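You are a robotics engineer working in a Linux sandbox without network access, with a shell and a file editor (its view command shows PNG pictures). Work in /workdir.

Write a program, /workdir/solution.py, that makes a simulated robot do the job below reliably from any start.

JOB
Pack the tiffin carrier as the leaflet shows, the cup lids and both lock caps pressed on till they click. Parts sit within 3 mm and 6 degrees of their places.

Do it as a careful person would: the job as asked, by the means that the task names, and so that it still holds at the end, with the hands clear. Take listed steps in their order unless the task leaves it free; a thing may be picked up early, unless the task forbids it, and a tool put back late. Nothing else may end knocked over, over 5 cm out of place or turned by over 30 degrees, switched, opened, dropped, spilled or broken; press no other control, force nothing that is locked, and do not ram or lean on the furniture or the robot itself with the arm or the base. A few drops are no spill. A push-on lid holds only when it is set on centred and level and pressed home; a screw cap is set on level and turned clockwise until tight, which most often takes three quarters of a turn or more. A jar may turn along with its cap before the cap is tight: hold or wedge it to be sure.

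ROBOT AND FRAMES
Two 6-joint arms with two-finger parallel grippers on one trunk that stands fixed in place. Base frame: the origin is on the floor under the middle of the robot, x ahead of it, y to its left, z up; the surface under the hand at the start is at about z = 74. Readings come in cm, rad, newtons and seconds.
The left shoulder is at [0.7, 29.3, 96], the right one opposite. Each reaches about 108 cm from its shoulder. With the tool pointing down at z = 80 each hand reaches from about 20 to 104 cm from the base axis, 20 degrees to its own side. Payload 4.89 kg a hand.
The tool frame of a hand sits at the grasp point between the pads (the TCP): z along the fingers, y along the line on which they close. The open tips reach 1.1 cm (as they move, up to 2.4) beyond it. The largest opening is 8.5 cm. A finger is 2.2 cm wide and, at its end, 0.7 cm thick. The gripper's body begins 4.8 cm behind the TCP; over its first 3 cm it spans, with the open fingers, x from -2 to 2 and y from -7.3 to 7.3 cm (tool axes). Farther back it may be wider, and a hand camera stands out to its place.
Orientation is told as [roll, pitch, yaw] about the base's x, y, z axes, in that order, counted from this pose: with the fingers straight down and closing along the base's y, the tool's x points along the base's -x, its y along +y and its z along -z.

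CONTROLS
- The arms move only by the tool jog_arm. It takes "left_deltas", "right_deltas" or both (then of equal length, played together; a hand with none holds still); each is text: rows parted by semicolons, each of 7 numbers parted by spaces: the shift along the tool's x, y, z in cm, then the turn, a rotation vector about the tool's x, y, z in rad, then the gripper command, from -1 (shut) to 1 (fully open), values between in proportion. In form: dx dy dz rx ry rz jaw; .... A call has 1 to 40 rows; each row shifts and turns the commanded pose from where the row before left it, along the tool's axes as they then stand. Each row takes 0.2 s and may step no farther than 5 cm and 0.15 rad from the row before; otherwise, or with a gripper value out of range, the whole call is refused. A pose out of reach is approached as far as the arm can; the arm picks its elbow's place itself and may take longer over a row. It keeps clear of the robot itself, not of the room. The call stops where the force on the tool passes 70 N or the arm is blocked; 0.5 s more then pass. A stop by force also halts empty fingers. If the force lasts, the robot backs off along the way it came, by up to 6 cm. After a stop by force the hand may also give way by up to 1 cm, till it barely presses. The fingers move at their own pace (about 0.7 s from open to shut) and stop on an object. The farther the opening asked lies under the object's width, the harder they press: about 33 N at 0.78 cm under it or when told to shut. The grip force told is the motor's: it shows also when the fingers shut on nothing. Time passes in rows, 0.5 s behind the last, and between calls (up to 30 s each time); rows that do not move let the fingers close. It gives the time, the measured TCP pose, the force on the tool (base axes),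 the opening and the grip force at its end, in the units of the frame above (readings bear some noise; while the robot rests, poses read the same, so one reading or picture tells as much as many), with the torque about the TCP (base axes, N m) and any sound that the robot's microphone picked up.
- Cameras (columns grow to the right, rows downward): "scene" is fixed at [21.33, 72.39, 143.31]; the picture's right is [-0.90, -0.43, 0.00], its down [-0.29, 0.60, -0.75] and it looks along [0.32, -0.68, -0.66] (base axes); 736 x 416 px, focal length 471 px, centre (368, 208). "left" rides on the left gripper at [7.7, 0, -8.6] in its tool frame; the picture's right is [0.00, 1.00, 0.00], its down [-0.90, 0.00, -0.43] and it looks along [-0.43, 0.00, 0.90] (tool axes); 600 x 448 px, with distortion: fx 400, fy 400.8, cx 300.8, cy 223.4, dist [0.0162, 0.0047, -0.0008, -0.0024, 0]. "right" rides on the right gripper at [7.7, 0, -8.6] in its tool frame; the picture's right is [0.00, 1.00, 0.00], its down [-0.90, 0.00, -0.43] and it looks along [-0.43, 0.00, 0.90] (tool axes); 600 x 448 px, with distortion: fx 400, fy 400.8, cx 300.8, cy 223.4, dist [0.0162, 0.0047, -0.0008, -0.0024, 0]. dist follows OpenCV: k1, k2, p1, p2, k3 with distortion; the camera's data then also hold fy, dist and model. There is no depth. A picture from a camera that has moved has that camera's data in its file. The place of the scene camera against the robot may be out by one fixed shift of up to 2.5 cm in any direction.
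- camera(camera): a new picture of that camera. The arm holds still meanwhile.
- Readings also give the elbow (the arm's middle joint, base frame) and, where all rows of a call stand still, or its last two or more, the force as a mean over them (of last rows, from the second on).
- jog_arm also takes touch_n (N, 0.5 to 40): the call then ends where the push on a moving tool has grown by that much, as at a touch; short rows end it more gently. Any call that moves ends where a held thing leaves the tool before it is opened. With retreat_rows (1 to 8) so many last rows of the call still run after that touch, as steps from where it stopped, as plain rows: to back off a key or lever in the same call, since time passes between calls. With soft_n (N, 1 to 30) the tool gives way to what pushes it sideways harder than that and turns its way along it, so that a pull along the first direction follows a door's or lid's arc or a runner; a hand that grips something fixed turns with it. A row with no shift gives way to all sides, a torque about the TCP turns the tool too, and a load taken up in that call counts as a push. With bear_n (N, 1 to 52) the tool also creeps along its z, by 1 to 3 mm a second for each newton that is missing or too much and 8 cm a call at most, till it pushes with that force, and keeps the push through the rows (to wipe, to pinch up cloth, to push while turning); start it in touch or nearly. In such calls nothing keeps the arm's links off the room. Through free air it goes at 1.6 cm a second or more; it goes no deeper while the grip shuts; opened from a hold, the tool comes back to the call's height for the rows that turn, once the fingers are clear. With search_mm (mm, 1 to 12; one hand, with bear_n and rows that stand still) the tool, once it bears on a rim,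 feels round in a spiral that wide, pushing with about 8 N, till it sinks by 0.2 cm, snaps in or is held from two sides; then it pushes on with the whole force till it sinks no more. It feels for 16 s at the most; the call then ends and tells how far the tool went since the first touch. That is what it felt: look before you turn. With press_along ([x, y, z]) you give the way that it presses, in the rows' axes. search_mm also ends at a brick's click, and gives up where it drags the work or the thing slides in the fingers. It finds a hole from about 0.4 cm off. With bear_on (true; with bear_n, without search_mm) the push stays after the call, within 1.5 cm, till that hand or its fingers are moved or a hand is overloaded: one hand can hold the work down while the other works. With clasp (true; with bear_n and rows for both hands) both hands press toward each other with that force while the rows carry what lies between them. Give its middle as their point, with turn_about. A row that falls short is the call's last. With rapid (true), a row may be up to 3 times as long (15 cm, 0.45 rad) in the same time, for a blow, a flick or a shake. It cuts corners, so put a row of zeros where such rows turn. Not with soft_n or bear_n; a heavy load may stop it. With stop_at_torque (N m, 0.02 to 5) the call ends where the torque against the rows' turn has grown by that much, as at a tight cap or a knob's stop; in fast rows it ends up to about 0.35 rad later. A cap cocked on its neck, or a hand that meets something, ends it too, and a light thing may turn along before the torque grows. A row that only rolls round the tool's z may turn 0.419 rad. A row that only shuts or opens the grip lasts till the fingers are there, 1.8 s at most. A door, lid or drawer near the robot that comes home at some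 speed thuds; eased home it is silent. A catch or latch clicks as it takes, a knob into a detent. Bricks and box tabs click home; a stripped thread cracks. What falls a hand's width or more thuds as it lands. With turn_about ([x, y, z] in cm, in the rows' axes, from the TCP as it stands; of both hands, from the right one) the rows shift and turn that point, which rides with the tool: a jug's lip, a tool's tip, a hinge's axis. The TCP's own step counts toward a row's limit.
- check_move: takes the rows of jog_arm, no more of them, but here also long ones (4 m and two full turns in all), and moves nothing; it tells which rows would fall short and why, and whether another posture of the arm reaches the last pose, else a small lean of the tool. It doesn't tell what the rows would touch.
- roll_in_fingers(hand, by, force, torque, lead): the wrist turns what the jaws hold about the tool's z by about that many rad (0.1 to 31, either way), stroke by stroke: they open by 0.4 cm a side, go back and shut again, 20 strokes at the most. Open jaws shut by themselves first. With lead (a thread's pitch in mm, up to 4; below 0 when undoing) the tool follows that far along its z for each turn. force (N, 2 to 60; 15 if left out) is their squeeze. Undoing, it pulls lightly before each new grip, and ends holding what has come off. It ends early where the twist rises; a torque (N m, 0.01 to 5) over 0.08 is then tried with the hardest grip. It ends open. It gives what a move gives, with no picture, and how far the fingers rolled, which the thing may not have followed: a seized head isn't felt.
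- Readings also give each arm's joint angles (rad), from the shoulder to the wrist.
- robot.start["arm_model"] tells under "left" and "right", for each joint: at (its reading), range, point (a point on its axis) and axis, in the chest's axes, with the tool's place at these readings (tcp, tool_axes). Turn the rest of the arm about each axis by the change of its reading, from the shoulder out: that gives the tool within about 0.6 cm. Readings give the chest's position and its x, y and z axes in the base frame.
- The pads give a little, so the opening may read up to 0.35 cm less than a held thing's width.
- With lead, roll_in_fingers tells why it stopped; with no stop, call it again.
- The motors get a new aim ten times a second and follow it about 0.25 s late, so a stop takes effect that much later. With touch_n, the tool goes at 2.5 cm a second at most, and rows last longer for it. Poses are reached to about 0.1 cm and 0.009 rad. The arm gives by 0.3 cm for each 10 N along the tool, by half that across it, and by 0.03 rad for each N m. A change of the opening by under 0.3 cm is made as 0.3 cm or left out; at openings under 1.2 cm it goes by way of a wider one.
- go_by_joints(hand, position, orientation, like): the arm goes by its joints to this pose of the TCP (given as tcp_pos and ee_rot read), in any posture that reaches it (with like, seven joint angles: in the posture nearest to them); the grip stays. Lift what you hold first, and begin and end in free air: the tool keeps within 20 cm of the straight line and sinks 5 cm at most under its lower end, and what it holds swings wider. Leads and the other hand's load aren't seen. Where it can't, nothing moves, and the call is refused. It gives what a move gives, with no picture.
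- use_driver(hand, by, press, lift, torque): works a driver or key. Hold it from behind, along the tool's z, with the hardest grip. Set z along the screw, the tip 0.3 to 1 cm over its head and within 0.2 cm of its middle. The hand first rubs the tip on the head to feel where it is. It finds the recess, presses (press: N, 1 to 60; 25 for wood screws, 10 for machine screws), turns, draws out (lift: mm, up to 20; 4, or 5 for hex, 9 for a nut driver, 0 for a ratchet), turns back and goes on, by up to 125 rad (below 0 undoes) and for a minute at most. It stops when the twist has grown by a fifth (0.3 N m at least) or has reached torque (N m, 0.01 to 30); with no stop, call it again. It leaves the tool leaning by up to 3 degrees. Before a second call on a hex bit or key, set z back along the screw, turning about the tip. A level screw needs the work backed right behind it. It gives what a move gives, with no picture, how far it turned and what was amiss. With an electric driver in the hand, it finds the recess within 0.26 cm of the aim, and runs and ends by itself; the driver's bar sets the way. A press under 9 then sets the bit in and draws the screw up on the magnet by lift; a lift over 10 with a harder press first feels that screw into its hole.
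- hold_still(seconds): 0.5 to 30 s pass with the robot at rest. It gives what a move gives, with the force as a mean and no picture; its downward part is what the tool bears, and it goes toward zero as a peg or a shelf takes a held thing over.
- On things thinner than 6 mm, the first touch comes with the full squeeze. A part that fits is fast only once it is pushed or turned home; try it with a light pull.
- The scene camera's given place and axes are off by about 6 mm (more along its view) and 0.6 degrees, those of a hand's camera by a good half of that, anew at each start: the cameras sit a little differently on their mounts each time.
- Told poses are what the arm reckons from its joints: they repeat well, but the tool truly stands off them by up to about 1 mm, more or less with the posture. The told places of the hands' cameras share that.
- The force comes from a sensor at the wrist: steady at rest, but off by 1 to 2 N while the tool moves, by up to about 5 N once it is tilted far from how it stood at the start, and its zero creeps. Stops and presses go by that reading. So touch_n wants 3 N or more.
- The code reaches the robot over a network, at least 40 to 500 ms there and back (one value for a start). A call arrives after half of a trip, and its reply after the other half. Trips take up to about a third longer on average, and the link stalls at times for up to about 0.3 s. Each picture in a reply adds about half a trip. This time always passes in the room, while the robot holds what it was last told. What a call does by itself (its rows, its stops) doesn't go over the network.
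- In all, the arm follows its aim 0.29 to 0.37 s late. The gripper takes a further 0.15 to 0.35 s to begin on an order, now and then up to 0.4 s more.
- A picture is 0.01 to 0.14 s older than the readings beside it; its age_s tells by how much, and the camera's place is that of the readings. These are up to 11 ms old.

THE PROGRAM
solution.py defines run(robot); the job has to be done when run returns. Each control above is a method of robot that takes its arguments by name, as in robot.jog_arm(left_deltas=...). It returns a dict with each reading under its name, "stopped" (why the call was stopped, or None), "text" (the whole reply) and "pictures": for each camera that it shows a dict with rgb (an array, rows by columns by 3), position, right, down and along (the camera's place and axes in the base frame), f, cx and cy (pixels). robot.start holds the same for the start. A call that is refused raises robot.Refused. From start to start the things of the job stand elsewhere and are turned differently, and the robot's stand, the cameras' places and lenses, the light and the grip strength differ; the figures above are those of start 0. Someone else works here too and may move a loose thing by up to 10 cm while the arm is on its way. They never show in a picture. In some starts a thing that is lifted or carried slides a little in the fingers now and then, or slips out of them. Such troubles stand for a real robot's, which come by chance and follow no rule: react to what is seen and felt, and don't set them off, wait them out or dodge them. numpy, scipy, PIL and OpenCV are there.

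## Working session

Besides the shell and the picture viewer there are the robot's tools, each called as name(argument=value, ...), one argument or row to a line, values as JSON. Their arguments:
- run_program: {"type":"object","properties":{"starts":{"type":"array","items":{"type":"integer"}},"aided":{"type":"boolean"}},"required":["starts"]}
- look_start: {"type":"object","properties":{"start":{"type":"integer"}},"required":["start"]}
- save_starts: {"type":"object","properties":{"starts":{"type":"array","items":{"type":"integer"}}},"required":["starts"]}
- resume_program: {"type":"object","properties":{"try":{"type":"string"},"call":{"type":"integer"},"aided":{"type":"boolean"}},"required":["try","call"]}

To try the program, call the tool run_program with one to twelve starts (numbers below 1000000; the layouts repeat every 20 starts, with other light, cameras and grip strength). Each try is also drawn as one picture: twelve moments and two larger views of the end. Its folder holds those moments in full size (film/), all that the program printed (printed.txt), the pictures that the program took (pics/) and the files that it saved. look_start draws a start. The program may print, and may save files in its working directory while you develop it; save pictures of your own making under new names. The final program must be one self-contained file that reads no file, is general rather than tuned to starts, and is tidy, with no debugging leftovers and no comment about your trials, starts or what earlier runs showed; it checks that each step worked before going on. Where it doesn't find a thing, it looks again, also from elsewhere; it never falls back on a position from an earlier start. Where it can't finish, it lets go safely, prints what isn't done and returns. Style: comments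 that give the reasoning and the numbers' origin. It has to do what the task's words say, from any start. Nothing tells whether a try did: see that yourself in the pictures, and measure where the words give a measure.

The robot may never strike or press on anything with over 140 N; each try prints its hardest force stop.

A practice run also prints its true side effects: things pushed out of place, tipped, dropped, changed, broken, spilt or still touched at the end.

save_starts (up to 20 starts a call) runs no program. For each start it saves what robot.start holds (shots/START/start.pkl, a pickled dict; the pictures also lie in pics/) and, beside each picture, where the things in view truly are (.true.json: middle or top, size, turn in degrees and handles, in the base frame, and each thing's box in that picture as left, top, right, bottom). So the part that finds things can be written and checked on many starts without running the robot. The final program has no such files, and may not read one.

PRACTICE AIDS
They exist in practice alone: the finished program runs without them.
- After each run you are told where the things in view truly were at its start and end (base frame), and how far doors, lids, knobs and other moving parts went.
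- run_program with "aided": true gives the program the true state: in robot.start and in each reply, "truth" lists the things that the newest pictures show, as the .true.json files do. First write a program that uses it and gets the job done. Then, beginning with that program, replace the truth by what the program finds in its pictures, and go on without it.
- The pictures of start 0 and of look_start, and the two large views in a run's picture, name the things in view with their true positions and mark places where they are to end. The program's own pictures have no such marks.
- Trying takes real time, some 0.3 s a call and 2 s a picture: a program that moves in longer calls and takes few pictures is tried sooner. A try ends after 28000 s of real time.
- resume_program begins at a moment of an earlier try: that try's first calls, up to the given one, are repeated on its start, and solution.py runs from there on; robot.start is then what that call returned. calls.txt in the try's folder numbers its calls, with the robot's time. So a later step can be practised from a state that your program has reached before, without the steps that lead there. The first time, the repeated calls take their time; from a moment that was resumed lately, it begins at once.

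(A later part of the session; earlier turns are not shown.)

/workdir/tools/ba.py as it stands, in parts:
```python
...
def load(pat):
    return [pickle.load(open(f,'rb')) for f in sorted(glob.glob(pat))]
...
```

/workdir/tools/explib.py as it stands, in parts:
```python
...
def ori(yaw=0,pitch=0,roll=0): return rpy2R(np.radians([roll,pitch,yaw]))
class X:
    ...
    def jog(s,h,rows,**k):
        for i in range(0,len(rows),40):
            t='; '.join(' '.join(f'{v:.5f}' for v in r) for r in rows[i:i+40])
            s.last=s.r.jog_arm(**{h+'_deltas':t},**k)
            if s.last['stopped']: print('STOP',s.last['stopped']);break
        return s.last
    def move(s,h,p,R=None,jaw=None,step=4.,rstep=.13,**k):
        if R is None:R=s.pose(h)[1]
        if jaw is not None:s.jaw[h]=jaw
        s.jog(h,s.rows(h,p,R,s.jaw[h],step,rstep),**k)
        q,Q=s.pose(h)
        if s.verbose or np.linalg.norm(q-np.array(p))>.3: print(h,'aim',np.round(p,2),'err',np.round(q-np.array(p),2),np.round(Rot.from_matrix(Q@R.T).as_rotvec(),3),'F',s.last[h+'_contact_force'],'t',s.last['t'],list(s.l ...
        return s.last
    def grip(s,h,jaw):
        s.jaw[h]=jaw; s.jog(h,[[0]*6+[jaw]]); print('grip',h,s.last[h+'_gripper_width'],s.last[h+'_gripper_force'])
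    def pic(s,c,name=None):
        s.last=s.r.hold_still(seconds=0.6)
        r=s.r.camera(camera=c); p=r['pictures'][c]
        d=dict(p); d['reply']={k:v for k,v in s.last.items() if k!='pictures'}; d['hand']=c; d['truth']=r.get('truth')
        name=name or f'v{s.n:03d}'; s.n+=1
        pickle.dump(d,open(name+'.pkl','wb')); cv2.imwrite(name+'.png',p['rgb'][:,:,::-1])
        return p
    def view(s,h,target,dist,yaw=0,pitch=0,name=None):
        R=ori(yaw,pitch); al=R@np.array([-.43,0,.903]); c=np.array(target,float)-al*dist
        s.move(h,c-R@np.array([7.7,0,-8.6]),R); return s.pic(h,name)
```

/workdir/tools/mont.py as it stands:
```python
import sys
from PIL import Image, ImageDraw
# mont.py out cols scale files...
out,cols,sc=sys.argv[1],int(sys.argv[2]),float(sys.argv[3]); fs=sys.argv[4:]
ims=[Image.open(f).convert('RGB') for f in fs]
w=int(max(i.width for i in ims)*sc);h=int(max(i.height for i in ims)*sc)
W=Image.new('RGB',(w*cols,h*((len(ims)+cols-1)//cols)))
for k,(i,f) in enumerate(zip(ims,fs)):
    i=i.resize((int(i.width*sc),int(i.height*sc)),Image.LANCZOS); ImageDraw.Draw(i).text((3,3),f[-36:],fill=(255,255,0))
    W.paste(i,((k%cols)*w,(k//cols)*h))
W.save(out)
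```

View /workdir/out/m1.png

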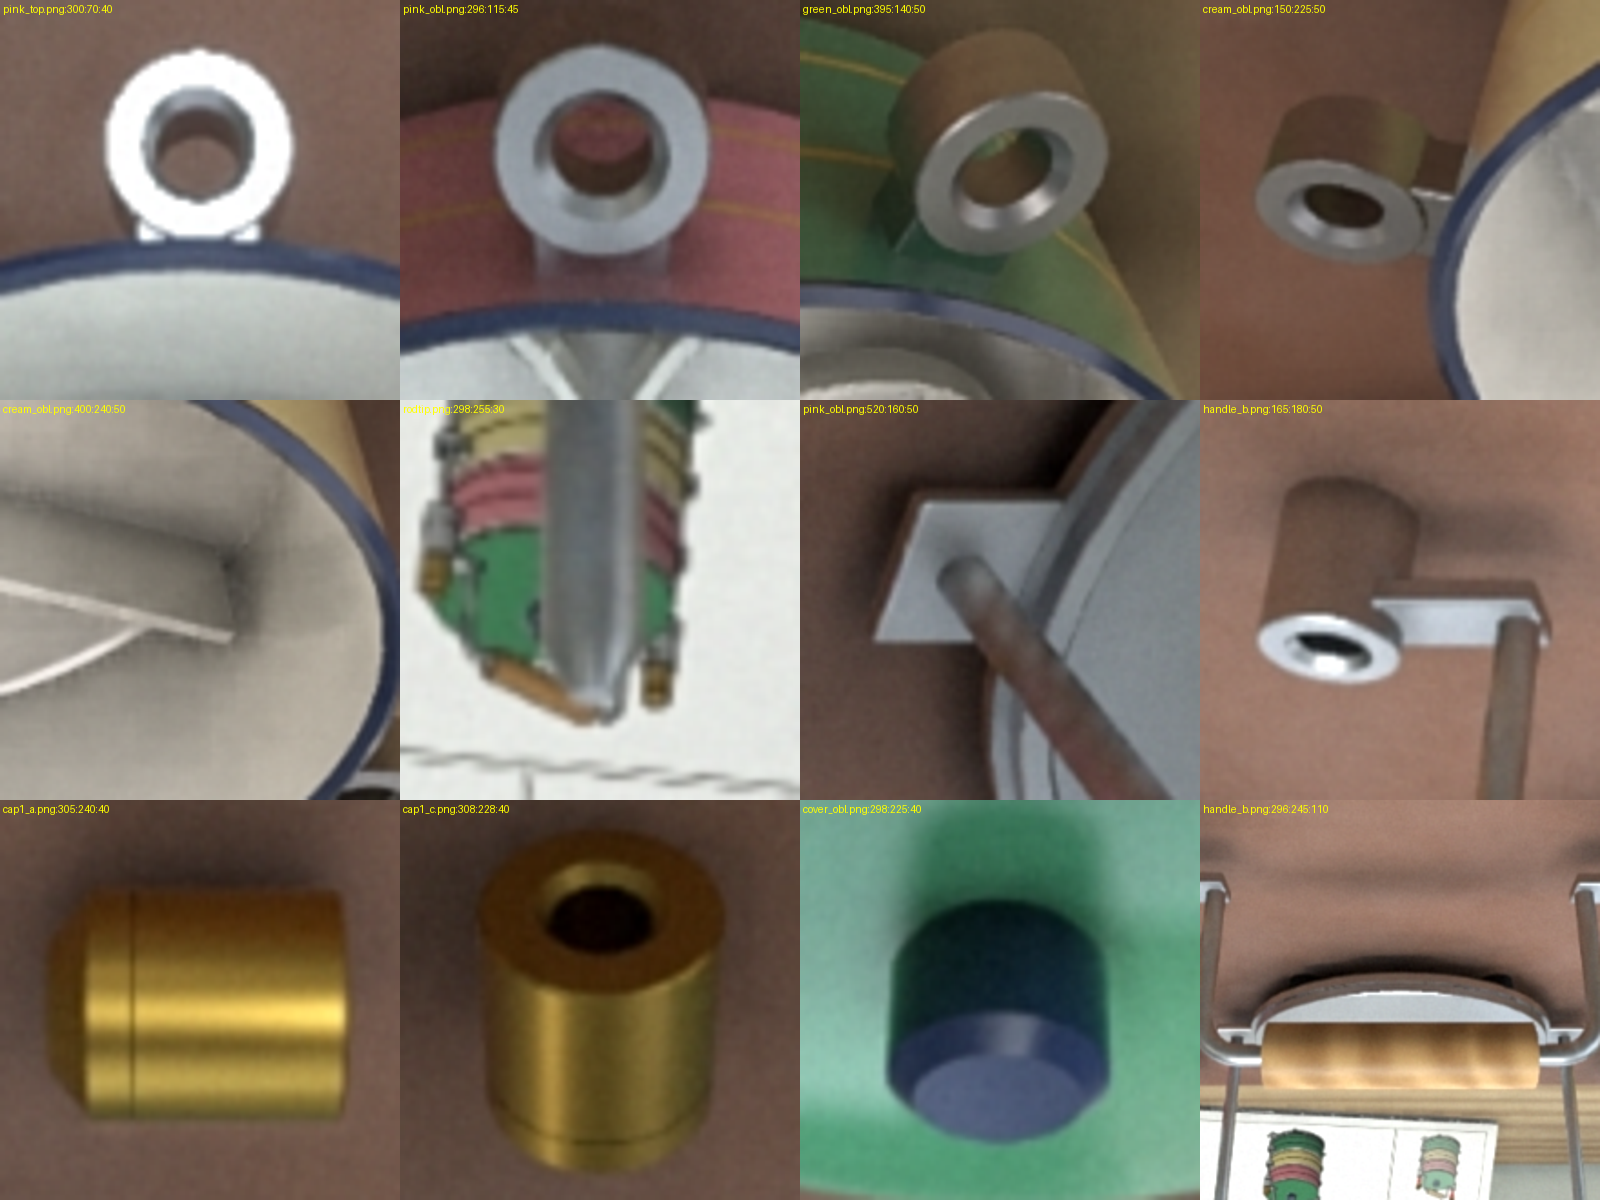

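View /workdir/out/leafB.png

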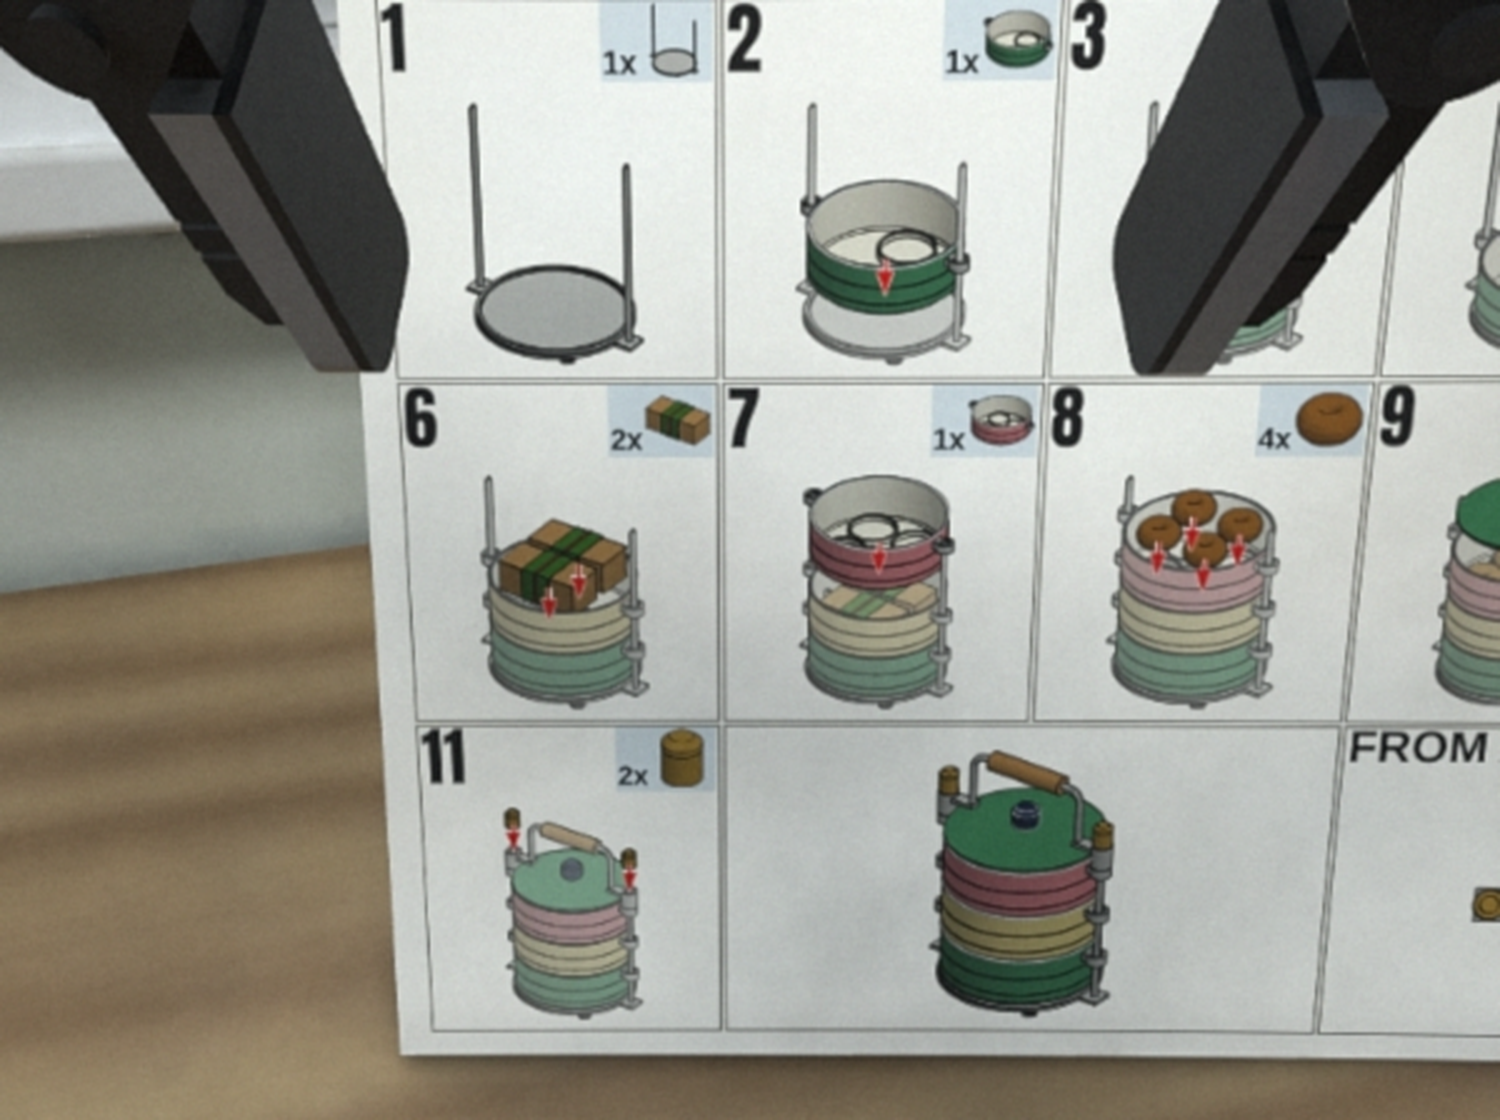

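```bash
mkdir -p /workdir/src; cd /workdir; cat > tools/vis0.py <<'E'
import numpy as np, cv2, pickle, glob
from scipy.spatial.transform import Rotation as Rot
from scipy.optimize import least_squares
np.set_printoptions(suppress=True,linewidth=200,precision=3)
def pose(R=np.eye(3),p=(0,0,0)):
    T=np.eye(4);T[:3,:3]=R;T[:3,3]=p;return T
def twist(x): return pose(Rot.from_rotvec(x[3:6]).as_matrix(),x[:3])
def rz(d): return Rot.from_euler('z',d,degrees=True).as_matrix()
def ap(T,P): return np.asarray(P,float)@T[:3,:3].T+T[:3,3]
inv=np.linalg.inv
R0=np.diag([-1.,1,-1])
class Shot:
    def __init__(s,f,mount=None):
        d=pickle.load(open(f,'rb'));s.d=d;s.name=f
        s.rgb=d['rgb'];s.img=cv2.GaussianBlur(s.rgb.astype(np.float32),(0,0),.6)
        U,_,V=np.linalg.svd(np.c_[d['right'],d['down'],d['along']]);s.told=pose(U@V,d['position'])
        s.k=np.array([d['f'],d['fy'],d['cx'],d['cy'],*d['dist'][:4]])
        s.hand=d.get('hand') or ('left' if any(k in f for k in ('cream','green','cups','roti')) else 'right')
        if 'hand' in d: s.tool=pose(Rot.from_euler('xyz',d['reply'][s.hand+'_ee_rot']).as_matrix()@R0,d['reply'][s.hand+'_tcp_pos'])
        s.T=s.told@twist(mount[s.hand]) if mount else s.told
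    def proj(s,P,T=None,k=None):
        T=s.T if T is None else T;k=s.k if k is None else k
        c=(np.asarray(P,float)-T[:3,3])@T[:3,:3];x=c[...,0]/c[...,2];y=c[...,1]/c[...,2];r=x*x+y*y;g=1+k[4]*r+k[5]*r*r
        return np.stack([k[0]*(x*g+2*k[6]*x*y+k[7]*(r+2*x*x))+k[2],k[1]*(y*g+k[6]*(r+2*y*y)+2*k[7]*x*y)+k[3]],-1)
    def ray(s,uv):
        K=np.array([[s.k[0],0,s.k[2]],[0,s.k[1],s.k[3]],[0,0,1]])
        n=cv2.undistortPoints(np.array(uv,float).reshape(-1,1,2),K,s.k[4:8]).reshape(-1,2)
        return np.c_[n,np.ones(len(n))]@s.T[:3,:3].T
    def at(s,uv,val,ax=2):
        r=s.ray(uv);return s.T[:3,3]+r*((val-s.T[ax,3])/r[:,ax])[:,None]
L=np.array([1,1,1])/3.;WARM=np.array([.5,.5,-1])
def ring(r,z,c=(0,0),n=48,ch=L):
    a=(np.arange(n)+.5)*2*np.pi/n;o=np.c_[np.cos(a),np.sin(a),0*a]
    return np.c_[o*r+[c[0],c[1],z],np.c_[-o[:,1],o[:,0],0*a],o,np.tile(ch,(n,1))]
def line(a,b,out,n=12,ch=L):
    a,b=np.array(a,float),np.array(b,float);t=((np.arange(n)+.5)/n)[:,None]
    return np.c_[a+(b-a)*t,np.tile((b-a)/np.linalg.norm(b-a),(n,1)),np.tile(out,(n,1)),np.tile(ch,(n,1))]
def search(s,E,T,reach,Tc=None,minc=3):
    P=ap(T,E[:,:3]);uv=s.proj(P,Tc);t=s.proj(P+.01*E[:,3:6]@T[:3,:3].T,Tc)-uv;o=s.proj(P+.01*E[:,6:9]@T[:3,:3].T,Tc)-uv
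    t/=np.linalg.norm(t,axis=1)[:,None];n=np.c_[t[:,1],-t[:,0]];n*=np.sign((n*o).sum(1))[:,None]
    d=np.arange(-reach-1,reach+1.01,.5)
    pr=0
    for k in (-1,0,1):
        xy=(uv[:,None]+t[:,None]*k+n[:,None]*d[None,:,None]).astype(np.float32)
        pr=pr+cv2.remap(s.img,xy[...,0],xy[...,1],cv2.INTER_CUBIC,borderMode=cv2.BORDER_REPLICATE)/3
    v=(pr*E[:,None,9:12]).sum(2);g=v[:,:-2]-v[:,2:];d=d[1:-1]
    pk=(g[:,1:-1]>=g[:,:-2])&(g[:,1:-1]>g[:,2:]);sc=np.where(pk,g[:,1:-1]*np.exp(-.5*(d[1:-1]/reach)**2),0)
    i=sc.argmax(1)+1;r=np.arange(len(i));a,b,c=g[r,i-1],g[r,i],g[r,i+1]
    off=d[i]+.25*(a-c)/np.minimum(a-2*b+c,-1e-6)
    ok=(sc.max(1)>minc)&(uv[:,0]>4)&(uv[:,0]<595)&(uv[:,1]>4)&(uv[:,1]<443)
    return uv+n*off[:,None],n,ok,b
def solve(x,model,shots,cam=None,reaches=(8,4,2,2),prior=None,verbose=True,minc=3,fingers=True):
    # model(x,shot)->edges in world ; cam(x,shot)->(T,k)
    cam=cam or (lambda x,s:(s.T,s.k))
    for reach in reaches:
        obs=[]
        for s in shots:
            E=model(x,s);e,n,ok,b=search(s,E,np.eye(4),reach,cam(x,s)[0],minc)
            ok&=np.isfinite(E[:,0])&(np.abs(E[:,9:12]).sum(1)>0)
            if fingers: ok&=~((e[:,1]>285)&((e[:,0]<170)|(e[:,0]>428)))
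            obs.append((e,n,ok))
        def res(x,split=False):
            r=[((s.proj(model(x,s)[ok,:3],*cam(x,s))-e[ok])*n[ok]).sum(1) for s,(e,n,ok) in zip(shots,obs)]
            if split: return r
            return np.concatenate(r+([prior(x)] if prior else []))
        r=least_squares(res,x,loss='cauchy',f_scale=reach/4,max_nfev=15);x=r.x
    rr=res(x,True)
    if verbose: print('n',[len(a) for a in rr],'med',np.array([np.median(np.abs(a)) if len(a) else 0 for a in rr]))
    return x,obs
def world(E,T):
    E=E.copy();E[:,:3]=ap(T,E[:,:3]);E[:,3:6]=E[:,3:6]@T[:3,:3].T;E[:,6:9]=E[:,6:9]@T[:3,:3].T;return E
def overlay(s,P,out,T=None,box=None,S=900,obs=None):
    uv=s.proj(P,T)
    if box is None:
        g=(uv[:,0]>0)&(uv[:,0]<600)&(uv[:,1]>0)&(uv[:,1]<448)
        c=(uv[g].min(0)+uv[g].max(0))/2;h=(uv[g].max(0)-uv[g].min(0)).max()/2+12
    else: c=np.array(box[:2]);h=box[2]
    k=S/2/h;M=np.array([[k,0,S/2-k*c[0]],[0,k,S/2-k*c[1]]])
    im=cv2.warpAffine(s.rgb[:,:,::-1],M,(S,S),flags=cv2.INTER_CUBIC)
    for p in uv:
        if np.isfinite(p).all() and abs(p).max()<5000: cv2.circle(im,tuple(np.round((M@[*p,1])*16).astype(int)),20,(0,0,255),-1,cv2.LINE_AA,4)
    if out: cv2.imwrite(out,im)
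    return im
def sheet(ims,cols,out):
    while len(ims)%cols: ims.append(ims[0]*0)
    cv2.imwrite(out,np.vstack([np.hstack(ims[i:i+cols]) for i in range(0,len(ims),cols)]))
E
cat > tools/g1.py <<'E'
import sys;sys.path.insert(0,'tools')
from vis0 import *
he=pickle.load(open('out/he0.pkl','rb'))
shots=[Shot(f,he) for f in sorted(glob.glob('runs/005_start0/cal_r*.pkl'))][:11]
def through(E,T,s,R=6.55,H=5.2):
    e=ap(inv(T),s.T[:3,3]);t=(H-E[:,2])/(e[2]-E[:,2]);q=E[:,:2]+(e[:2]-E[:,:2])*t[:,None]
    E=E.copy();E[np.linalg.norm(q,axis=1)>R-.15,9:]=0;return E
def pink(x,s):
    T=pose(p=[73.5,-28,75])@twist(np.r_[x[:3],0,0,x[3]]);rin,ex,ez,er,so,sr,sz,sri=x[4:12]
    E=[ring(rin,5.2,n=96),ring(er,ez,(ex,0),24),ring(er,ez,(-ex,0),24)]
    E+=[through(np.vstack([ring(sr,sz,(a*so,b*so),32),ring(sri,sz,(a*so,b*so),32,-L)]),T,s) for a in(-1,1) for b in (-1,1)]
    return world(np.vstack(E),T)
x0=np.r_[0,0,0,0,6.65,8,4.1,.9,2.55,2.45,1.,2.2]
x,obs=solve(x0,pink,shots);print(x)
MC=pose(Rot.from_euler('ZXY',[90,-25.5,0],degrees=True).as_matrix(),[7.7,0,-8.6])
for nm,base in (('told',lambda s:s.told),('tcp',lambda s:s.tool@MC)):
  for free in (0,1):
    cam=lambda x,s:(base(s)@twist(x[12:18]),s.k+(np.r_[x[18],x[18],x[19],x[20],x[21],0,0,0] if free else 0))
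    y,obs=solve(np.r_[x,he['right'],np.zeros(4*free)],pink,shots,cam);print(nm,y[:12],y[12:15],np.degrees(y[15:18]),y[18:])
    if nm=='told' and not free:
        he['right']=y[12:18];pickle.dump(he,open('out/he1.pkl','wb'));yy=y
shots=[Shot(f,he) for f in sorted(glob.glob('runs/005_start0/cal_r*.pkl'))][:11]
sheet([overlay(shots[i],pink(yy,shots[i])[:,:3],None,S=700) for i in (8,10)],2,'out/m1.png')
E
time python3 tools/g1.py
```

```text
n [353, 374, 356, 347, 381, 300, 367, 346, 355, 352, 386] med [0.334 0.32  0.251 0.273 0.272 0.283 0.166 0.233 0.347 0.373 0.171]
[-0.108 -0.099 -0.106 -0.     6.668  8.025  4.729  0.881  2.613  2.513  1.269  2.219]
n [353, 374, 356, 350, 382, 301, 365, 346, 357, 351, 386] med [0.227 0.178 0.199 0.171 0.165 0.227 0.202 0.224 0.224 0.218 0.159]
told [-0.112 -0.082 -0.105  0.     6.663  8.02   4.728  0.878  2.611  2.51   1.282  2.216] [ 0.111 -0.21   0.225] [-0.208  0.152 -0.288] []
n [353, 372, 357, 350, 382, 299, 369, 344, 356, 349, 386] med [0.229 0.196 0.202 0.169 0.182 0.245 0.209 0.235 0.211 0.217 0.162]
told [-0.113 -0.083 -0.107  0.     6.659  8.012  4.734  0.878  2.609  2.508  1.29   2.213] [ 0.111 -0.207  0.226] [-0.062  0.123 -0.283] [ 0.207 -0.212 -1.021 -0.002]
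n [352, 375, 356, 348, 381, 301, 368, 345, 356, 350, 386] med [0.362 0.299 0.264 0.323 0.384 0.381 0.212 0.254 0.256 0.237 0.184]
tcp [-0.01  -0.011 -0.195 -0.007  6.671  8.029  4.733  0.88   2.615  2.514  1.27   2.221] [ 0.09  -0.151  0.183] [-0.145  0.199  0.213] []
n [352, 374, 355, 349, 382, 297, 369, 343, 357, 350, 386] med [0.36  0.289 0.272 0.303 0.391 0.373 0.199 0.264 0.257 0.24  0.181]
tcp [-0.01  -0.011 -0.193 -0.008  6.672  8.027  4.736  0.88   2.616  2.515  1.277  2.221] [ 0.092 -0.144  0.183] [-0.015  0.193  0.221] [-0.359 -0.018 -0.86   0.003]
real	0m14.787s
user	0m23.066s
sys	0m0.172s
```

View /workdir/out/m1.png

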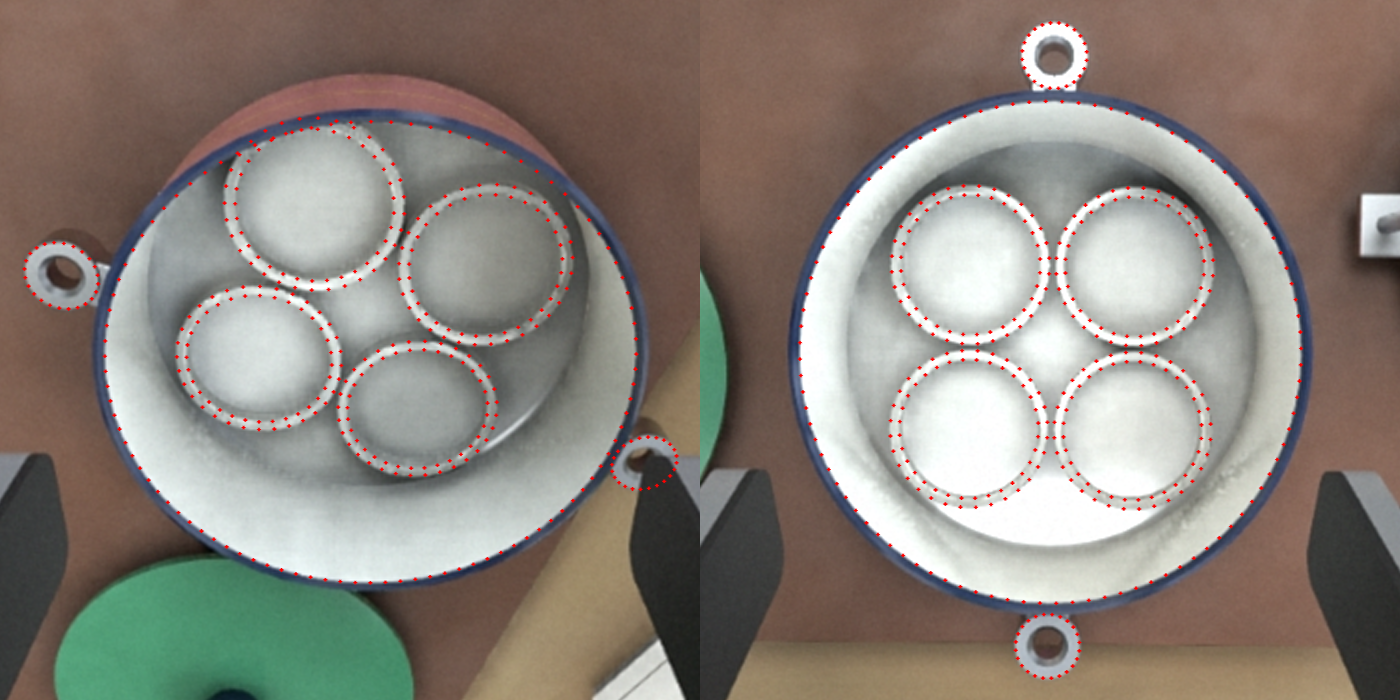

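```bash
cd /workdir; cat >> tools/vis0.py <<'E'
def through(E,T,s,R=6.66,H=5.2):
    e=ap(inv(T),s.T[:3,3]);t=(H-E[:,2])/(e[2]-E[:,2]);q=E[:,:2]+(e[:2]-E[:,:2])*t[:,None]
    E=E.copy();E[np.linalg.norm(q,axis=1)>R-.2,9:]=0;return E
E
cat > tools/g2.py <<'E'
import sys;sys.path.insert(0,'tools')
from vis0 import *
he=pickle.load(open('out/he1.pkl','rb'))
fs=sorted(glob.glob('runs/005_start0/cal_l*.pkl'))
shots=[Shot(f,he) for f in fs][:10]
def cream(x,s):
    T=pose(p=[73.5,9,75])@twist(np.r_[x[:3],0,0,x[3]]);w,z=x[4:6]
    E=[ring(6.663,5.2,n=96),ring(.88,4.73,(8.02,0),24),ring(.88,4.73,(-8.02,0),24)]
    E+=[through(line([-5.5,a*w,z],[5.5,a*w,z],[0,a,0],24),T,s) for a in(-1,1)]
    return world(np.vstack(E),T)
x,obs=solve(np.r_[0,0,0,0,.12,2.7],cream,shots);print(x)
cam=lambda x,s:(s.told@twist(x[6:12]),s.k)
x,obs=solve(np.r_[x,he['left']],cream,shots,cam);print(x[:6],x[6:9],np.degrees(x[9:]))
he['left']=x[6:];pickle.dump(he,open('out/he2.pkl','wb'))
shots=[Shot(f,he) for f in fs][:10]
ims=[overlay(shots[8],cream(x,shots[8])[:,:3],None,S=500)]
G=[Shot('runs/003_start0/green_%s.pkl'%n,he) for n in('top','obl')]+[shots[i] for i in (0,1,2,5)]
def green(x,s):
    T=pose(rz(-22),[75.8,35,77.6])@twist(x[:6])@pose(p=[0,0,-2.6]);so,sr,sz,sri=x[6:10]
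    E=[ring(6.663,5.2,n=96),ring(.88,4.73,(8.02,0),24),ring(.88,4.73,(-8.02,0),24)]
    if use: E+=[through(np.vstack([ring(sr,sz,(0,b*so),32),ring(sri,sz,(0,b*so),32,-L)]),T,s) for b in (-1,1)]
    return world(np.vstack(E),T)
use=0;x,obs=solve(np.r_[0,0,0,-.1,.05,0,3.3,2.9,1.3,2.6],green,G,reaches=(16,8,8,4,2));print(x)
use=1;x,obs=solve(x,green,G);print(x)
ims+=[overlay(G[0],green(x,G[0])[:,:3],None,S=500)]
R=[Shot('runs/003_start0/%s.pkl'%n,he) for n in('frame_top','frame_obl','handle_a','pink_obl','rodtip','handle_b')]+[Shot('runs/005_start0/cal_r%02d.pkl'%i,he) for i in (11,12)]
O=np.array([-.11,-.08,-.1])
def frame(x,s):
    T=pose(rz(-90),O+[69.5,-9.5,75])@twist(np.r_[x[:2],0,0,0,x[2]]);r,z,lw,lx,lz=x[3:8]
    E=[ring(r,z,n=96)]
    for a in(-1,1): E+=[line([a*lx,-lw,lz],[a*lx,lw,lz],[a,0,0],6)]+[line([a*7.4,b*lw,lz],[a*lx,b*lw,lz],[0,b,0],5) for b in(-1,1)]
    return world(np.vstack(E),T)
x,obs=solve(np.r_[0,0,0,7.2,1.2,.9,8.8,.9],frame,R);print('frame',x)
ims+=[overlay(R[1],frame(x,R[1])[:,:3],None,S=500)]
H=[Shot('runs/003_start0/%s.pkl'%n,he) for n in('frame_top','handle_a','handle_b')]+[Shot('runs/005_start0/cal_r%02d.pkl'%i,he) for i in (11,12)]
def handle(x,s):
    T=pose(rz(-90),O+[54.5,-9.5,75])@twist(np.r_[x[:2],0,0,0,x[2]]);ex,r,z,br,bz,bl=x[3:9]
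    E=[ring(r,z,(a*ex,0),24) for a in (-1,1)]
    e=ap(inv(T),s.T[:3,3]);v=e[1:]-[0,bz];D=np.linalg.norm(v);a0=np.arctan2(v[1],v[0]);da=np.arccos(br/D)
    for a in(a0-da,a0+da):
        o=np.array([0,np.cos(a),np.sin(a)]);E+=[line(o*br+[-3,0,bz],o*br+[3,0,bz],o,16,WARM)]
    for b in(-1,1):
        q=ring(br,0,n=24,ch=WARM);q=world(q,pose(Rot.from_euler('y',90,degrees=True).as_matrix(),[b*bl,0,bz]));q[:,6:9]=[b,0,0]
        k=np.argsort(-((q[:,1:3]-[0,bz])@[np.cos(0.),0]*0+np.arange(24)*0))
        q[((q[:,1:3]-[0,bz])@v)/D/br<.5,9:]=0;E+=[q]
    return world(np.vstack(E),T)
x,obs=solve(np.r_[0,0,0,8,.9,2.2,.85,6.85,3.6],handle,H);print('handle',x)
ims+=[overlay(H[2],handle(x,H[2])[:,:3],None,S=500)]
C=[Shot('runs/003_start0/%s.pkl'%n,he) for n in('cover_top','cover_obl')]+[Shot('runs/005_start0/cal_r%02d.pkl'%i,he) for i in (0,1,2,3,4,5)]
GR=np.array([-1,1,0.])
def cover(x,s):
    T=pose(p=O+[74.5,-45.3,75])@twist(np.r_[x[:2],0,0,0,0]);r,z,kr,kz=x[2:6]
    k=ring(kr,kz,n=24,ch=-np.array([0,1,0]));e=ap(inv(T),s.T[:3,3]);
    if np.hypot(*e[:2])>1: k[k[:,6:8]@e[:2]>0,9:]=0
    return world(np.vstack([ring(r,z,n=64,ch=GR),k]),T)
x,obs=solve(np.r_[0,0,6.9,.9,1.1,3.0],cover,C);print('cover',x)
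ims+=[overlay(C[1],cover(x,C[1])[:,:3],None,S=500)]
U=[Shot('runs/003_start0/%s.pkl'%n,he) for n in('cups_top','cups_obl')]+[shots[i] for i in (0,1,2,3,4,5)]
def cup(x,s):
    T=pose(p=[60.5,21.5,75])@twist(np.r_[x[:2],0,0,0,0]);r,z,ri,dr,dz,lr,lz=x[2:9];B=np.array([0,0,1.])
    return world(np.vstack([ring(r,z,n=48,ch=B),ring(ri,z,n=48,ch=-B),ring(lr,lz,(-7.2,-.5),48,np.array([1,0,-.5]))]),T)
x,obs=solve(np.r_[0,0,2.5,3,2.4,2.3,2.5,2.9,1.55],cup,U);print('cup',x)
ims+=[overlay(U[1],cup(x,U[1])[:,:3],None,S=500)]
sheet(ims,3,'out/m1.png')
E
time python3 tools/g2.py
```

```text
n [165, 186, 192, 167, 177, 153, 190, 188, 180, 184] med [0.141 0.199 0.153 0.154 0.288 0.288 0.487 0.312 0.218 0.251]
[-0.065  0.074 -0.266  0.     0.136  2.331]
n [166, 185, 192, 167, 177, 153, 190, 188, 180, 185] med [0.141 0.154 0.13  0.227 0.104 0.217 0.243 0.165 0.176 0.081]
[-0.05   0.07  -0.193  0.001  0.135  2.317] [-0.221 -0.092  0.479] [-0.174  0.061 -0.306]
n [142, 126, 93, 144, 132, 96] med [0.378 0.46  0.272 0.145 0.282 0.412]
[-0.084  0.025 -0.271 -0.149 -0.061  0.005  3.3    2.9    1.3    2.6  ]
n [270, 222, 120, 259, 208, 121] med [0.242 0.576 0.289 0.169 0.306 0.383]
[-0.089  0.026 -0.27  -0.148 -0.06   0.005  3.294  2.666  1.294  2.361]
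n [121, 123, 97, 41, 52, 80, 5, 5] med [0.478 0.44  0.298 0.224 0.48  0.844 0.201 1.203]
frame [0.019 0.012 0.002 7.217 1.515 0.989 8.745 1.363]
n [96, 96, 96, 96, 89] med [0.705 0.194 0.179 0.182 0.411]
handle [0.02  0.037 0.001 8.004 0.882 2.3   0.882 6.937 3.609]
n [88, 76, 60, 76, 70, 52, 76, 69] med [0.488 0.156 0.186 0.184 0.247 0.097 0.092 0.257]
cover [ 0.001 -0.004  6.911  1.026  1.176  3.168]
n [118, 139, 144, 143, 144, 133, 144, 144] med [0.839 0.259 0.101 0.073 0.143 0.219 0.161 0.305]
cup [  -0.072    0.046    2.529    2.979    2.353  407.207 2784.61     2.902    1.382]
real	0m5.111s
user	0m7.471s
sys	0m0.196s
```

View /workdir/out/m1.png

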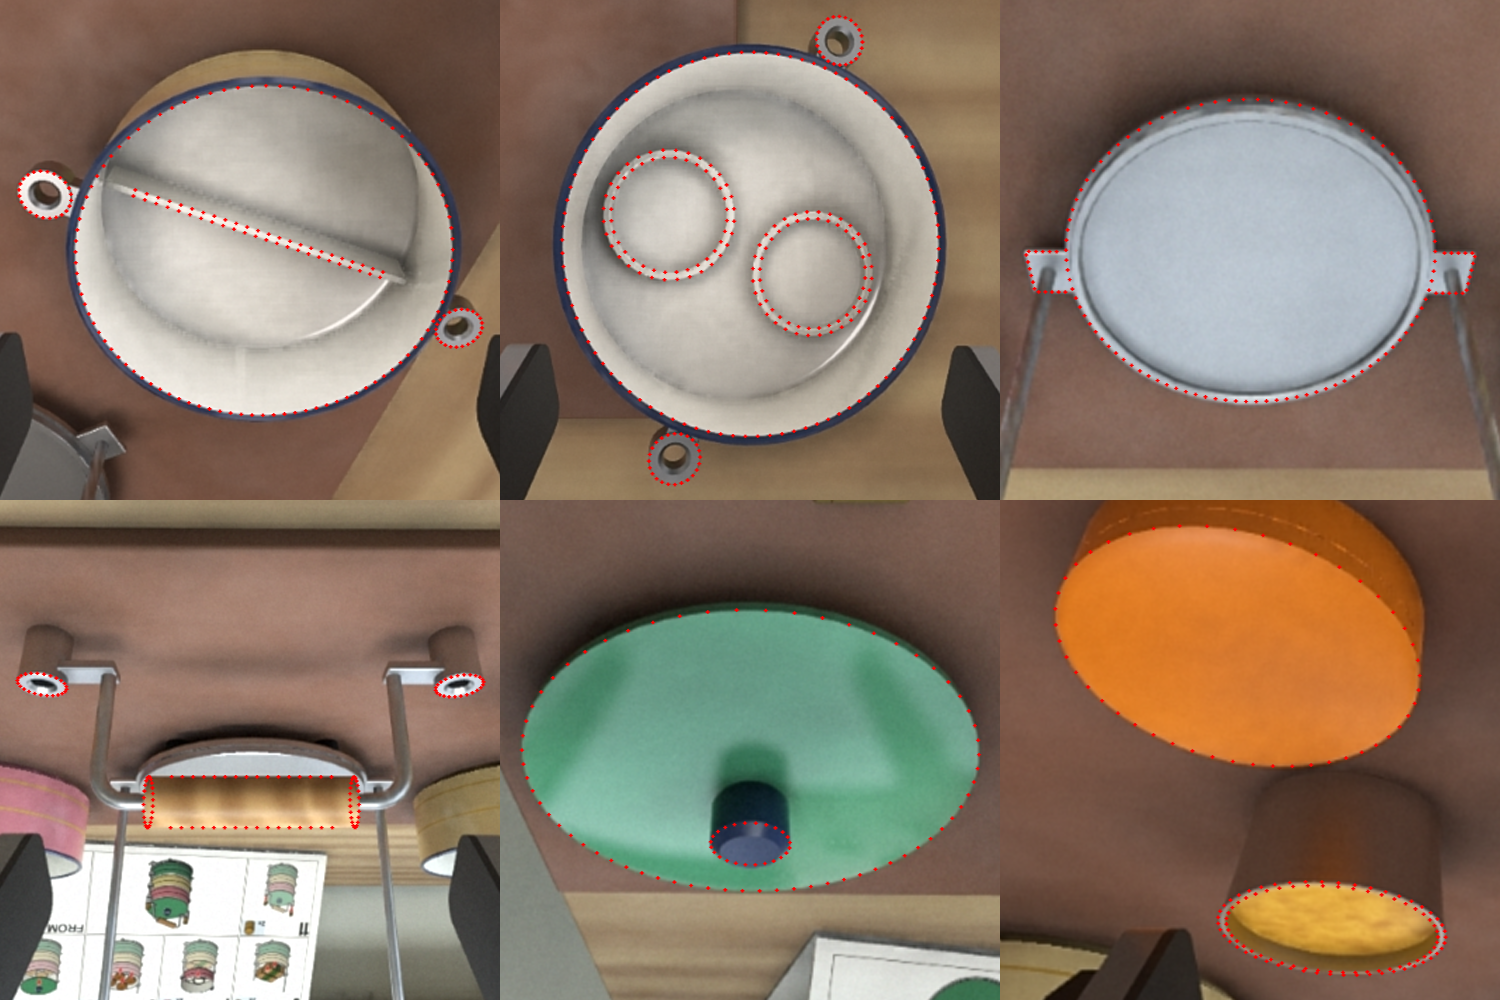

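```bash
cd /workdir; cat >> tools/explib.py <<'E'
def pose(R=np.eye(3),p=(0,0,0)):
    T=np.eye(4);T[:3,:3]=R;T[:3,3]=p;return T
def twist(x): return pose(Rot.from_rotvec(x[3:6]).as_matrix(),x[:3])
def rz(d): return Rot.from_euler('z',d,degrees=True).as_matrix()
def ry(d): return Rot.from_euler('y',d,degrees=True).as_matrix()
def rx(d): return Rot.from_euler('x',d,degrees=True).as_matrix()
def up(T,d): T=T.copy();T[2,3]+=d;return T
def jw(w): return w/8.53*2-1
def go(x,h,T,**k): return x.move(h,T[:3,3],T[:3,:3],**k)
def rep(x,h,tag=''):
    r=x.last;print(tag,'t',r['t'],r[h+'_tcp_pos'],r[h+'_ee_rot'],'F',r[h+'_contact_force'],'M',r[h+'_ft_torque'],'w',r[h+'_gripper_width'],r[h+'_gripper_force'],'|',r['stopped'],[l for l in r['text'].split('\n') if not l.startswith(('left','right','t:','chest'))])
def tru(x,name):
    x.r.camera(camera='scene');r=x.r.hold_still(seconds=.5)
    for t in r['truth']:
        if name in t['name']: print('   TRUE',t)
E
cat > tools/e5.py <<'E'
def run(robot):
    x=X(robot);h='left'
    for i in range(4):
        x.jog(h,[[0]*6+[1]]);rep(x,h,'zero')
    for i in range(3):
        x.jog(h,[[0,3,0,0,0,.1,1]]);rep(x,h,'fwd');x.last=robot.hold_still(seconds=1);rep(x,h,' still')
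        x.jog(h,[[0,-3,0,0,0,-.1,1]]);rep(x,h,'back');x.last=robot.hold_still(seconds=1);rep(x,h,' still')
    x.move('right',[55,-40,105],ori())
    T=pose(rz(-22),[75.8,35,77.6])@twist([0,0,0,-.148,-.06,.005])@pose(p=[0,0,-2.6])
    G=pose(R0,[0,-6.78,4.9])
    go(x,h,up(T@G,15),jaw=jw(2.6));go(x,h,up(T@G,4));go(x,h,T@G,touch_n=5);rep(x,h,'at');x.pic(h,'t_open')
    x.grip(h,-1);rep(x,h,'shut');x.pic(h,'t_shut')
    go(x,h,up(T@G,4),step=1);x.pic(h,'t_lift');rep(x,h,'lift')
    go(x,h,pose(rz(-22),[75.8,35,92])@G,step=2)
    F=pose(rz(-90),[69.5,-9.5,75])
    go(x,h,up(F,20)@G,step=2);x.pic(h,'t_over');rep(x,h,'over');tru(x,'green')
    x.view('right',[69.5,-17.5,95],20,90,-55,'t_side')
E
cat tools/explib.py tools/e5.py > solution.py
```

```text
(no output)
```

run_program(
  starts=[0],
  aided=true,
)

```text
start 0: the program ran to its end; ended at 49 s after 37 calls; force stops 0; side effects: tf tier green is still touched; picture: runs/006_start0/film.png
truly, at the start (base frame, cm): tiffin frame middle [69.5, -9.5, 84.4], turned -90.0 degrees; green tiffin tier middle [75.8, 35.0, 77.6], turned -22.0 degrees; cream tiffin tier middle [73.5, 9.0, 77.6], turned 0.0 degrees; pink tiffin tier middle [73.5, -28.0, 77.6], turned 0.0 degrees; dhal cup middle [60.5, 30.0, 76.5], turned -90.0 degrees; dhal cup middle [60.5, 21.5, 76.5], turned -90.0 degrees; roti parcel middle [57.5, 7.3, 76.6], turned 105.0 degrees; roti parcel middle [58.1, 43.8, 75.6], turned -123.0 degrees; vadai fritter middle [47.4, -25.7, 75.1], turned -90.0 degrees; vadai fritter middle [48.3, -41.0, 75.6], turned 12.0 degrees; vadai fritter middle [54.8, -25.1, 76.1], turned 36.0 degrees; vadai fritter middle [56.0, -40.7, 76.1], turned 155.0 degrees; tiffin cover middle [74.5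, -45.3, 76.6], turned -90.0 degrees; tiffin handle middle [54.5, -9.5, 78.8], turned -90.0 degrees; orange cup lid middle [53.3, 30.0, 75.8], turned -90.0 degrees; orange cup lid middle [53.3, 21.0, 75.8], turned -90.0 degrees
truly, at the end (base frame, cm): tiffin frame middle [68.2, -8.6, 84.4], turned -73.0 degrees; green tiffin tier middle [69.2, -10.3, 97.6], turned -89.0 degrees; cream tiffin tier middle [73.5, 9.0, 77.6], turned 0.0 degrees; pink tiffin tier middle [73.5, -28.0, 77.6], turned 0.0 degrees; dhal cup middle [60.5, 30.0, 76.5], turned -90.0 degrees; dhal cup middle [60.5, 21.5, 76.5], turned -90.0 degrees; roti parcel middle [57.5, 7.3, 76.6], turned 105.0 degrees; roti parcel middle [58.1, 43.8, 75.6], turned -123.0 degrees; vadai fritter middle [47.4, -25.7, 75.1], turned -90.0 degrees; vadai fritter middle [48.3, -41.0, 75.6], turned 12.0 degrees; vadai fritter middle [54.8, -25.1, 76.1], turned 36.0 degrees; vadai fritter middle [56.0, -40.7, 76.1], turned 155.0 degrees; tiffin cover middle [74.5, -45.3, 76.6], turned -90.0 degrees; tiffin handle middle [54.5, -9.5, 78.8], turned -90.0 degrees; orange cup lid middle [53.3, 30.0, 75.8], turned -90.0 degrees; orange cup lid middle [53.3, 21.0, 75.8], turned -90.0 degrees
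 0.002, 0.002] F [0.0, 0.0, -0.4] M [0.01, 0.0, 0.0] w 8.53 0.1 | None []
zero t 2.4 [55.64, 6.63, 103.78] [0.0, 0.002, 0.002] F [-0.2, -0.1, -0.2] M [0.03, -0.03, -0.01] w 8.53 0.1 | None []
zero t 3.3 [55.64, 6.63, 103.79] [0.0, 0.002, 0.002] F [0.1, -0.3, -0.4] M [0.04, 0.01, 0.0] w 8.53 0.1 | None []
zero t 4.2 [55.64, 6.63, 103.79] [0.0, 0.002, 0.002] F [0.1, 0.5, -0.1] M [-0.07, 0.01, 0.01] w 8.53 0.1 | None []
fwd t 5.1 [55.64, 9.64, 103.78] [-0.002, 0.002, -0.099] F [-0.2, -0.1, -0.2] M [0.01, -0.03, 0.0] w 8.53 0.0 | None []
 still t 6.7 [55.69, 9.63, 103.79] [0.0, 0.002, -0.098] F [-0.1, 0.1, -0.3] M [-0.01, -0.02, 0.0] w 8.53 0.1 | None []
back t 7.6 [55.36, 6.62, 103.79] [0.002, 0.002, 0.0] F [-0.8, -0.3, -0.1] M [0.03, -0.1, -0.01] w 8.53 0.0 | None []
 still t 9.2 [55.37, 6.64, 103.79] [0.0, 0.002, -0.002] F [-0.6, 0.4, -0.4] M [-0.06, -0.08, -0.01] w 8.53 0.0 | None []
fwd t 10.1 [55.35, 9.6, 103.79] [-0.002, 0.002, -0.098] F [0.0, -0.1, 0.4] M [0.01, -0.01, 0.01] w 8.53 0.0 | None []
 still t 11.8 [55.35, 9.6, 103.81] [0.0, 0.002, -0.096] F [-0.3, 0.0, 0.0] M [0.02, -0.04, 0.01] w 8.53 0.0 | None []
back t 12.7 [55.01, 6.68, 103.83] [0.002, 0.002, 0.0] F [0.0, 0.6, -0.7] M [-0.08, 0.01, 0.0] w 8.53 0.0 | None []
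 still t 14.3 [55.01, 6.69, 103.83] [0.0, 0.002, -0.002] F [-0.3, 0.1, -0.1] M [-0.02, -0.04, 0.0] w 8.53 0.0 | None []
fwd t 15.2 [54.98, 9.6, 103.78] [-0.002, 0.0, -0.099] F [-0.4, -0.3, 0.1] M [0.06, -0.05, 0.01] w 8.53 0.1 | None []
 still t 16.8 [54.99, 9.59, 103.77] [0.0, 0.002, -0.098] F [-0.6, -0.4, -0.2] M [0.06, -0.08, 0.02] w 8.53 0.1 | None []
back t 17.7 [54.78, 6.67, 103.81] [0.002, 0.002, 0.0] F [-0.2, 0.1, -0.1] M [-0.01, -0.02, 0.01] w 8.53 0.0 | None []
 still t 19.3 [54.72, 6.65, 103.82] [-0.002, 0.002, -0.002] F [-0.3, 0.2, 0.1] M [-0.01, -0.04, 0.01] w 8.53 0.3 | None []
at t 26.3 [73.22, 29.15, 80.85] [-0.145, -0.059, -0.374] F [0.3, -0.4, 0.0] M [0.06, 0.03, -0.03] w 2.6 0.0 | None []
grip left 0.44 29.8
shut t 29.4 [73.24, 29.18, 80.9] [-0.146, -0.056, -0.373] F [0.3, 1.3, 0.6] M [0.05, -0.11, -0.03] w 0.44 29.8 | None []
lift t 33.5 [73.24, 29.16, 84.85] [-0.157, -0.061, -0.374] F [0.3, -0.1, -2.8] M [-0.11, 0.1, -0.04] w 0.44 30.0 | None []
over t 42.0 [62.57, -9.55, 99.84] [0.003, 0.002, -1.571] F [-0.4, -0.1, -2.2] M [0.02, 0.1, 0.01] w 0.47 31.2 | None []
   TRUE {'name': 'green tiffin tier', 'centre': [69.2, -10.3, 97.6], 'size': [17.8, 13.8, 5.2], 'yaw': -89.0, 'tilt': 29, 'foot_top_z': [91.0, 104.3]}
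```

```bash
cd /workdir/runs/006_start0; python3 ../../tools/mont.py ../../out/m1.png 3 0.8 t_open.png t_shut.png t_lift.png; cat calls.txt | sed -n 18,32p | tr '\n' ';'
```

```text
18 22.7 s jog_arm;19 24.0 s jog_arm;20 26.3 s jog_arm;21 27.5 s hold_still;22 27.6 s camera;23 29.4 s jog_arm;24 30.6 s hold_still;25 30.7 s camera;26 32.3 s jog_arm;27 33.5 s hold_still;28 33.7 s camera;29 35.9 s jog_arm;30 40.8 s jog_arm;31 42.0 s hold_still;32 42.1 s camera;
```

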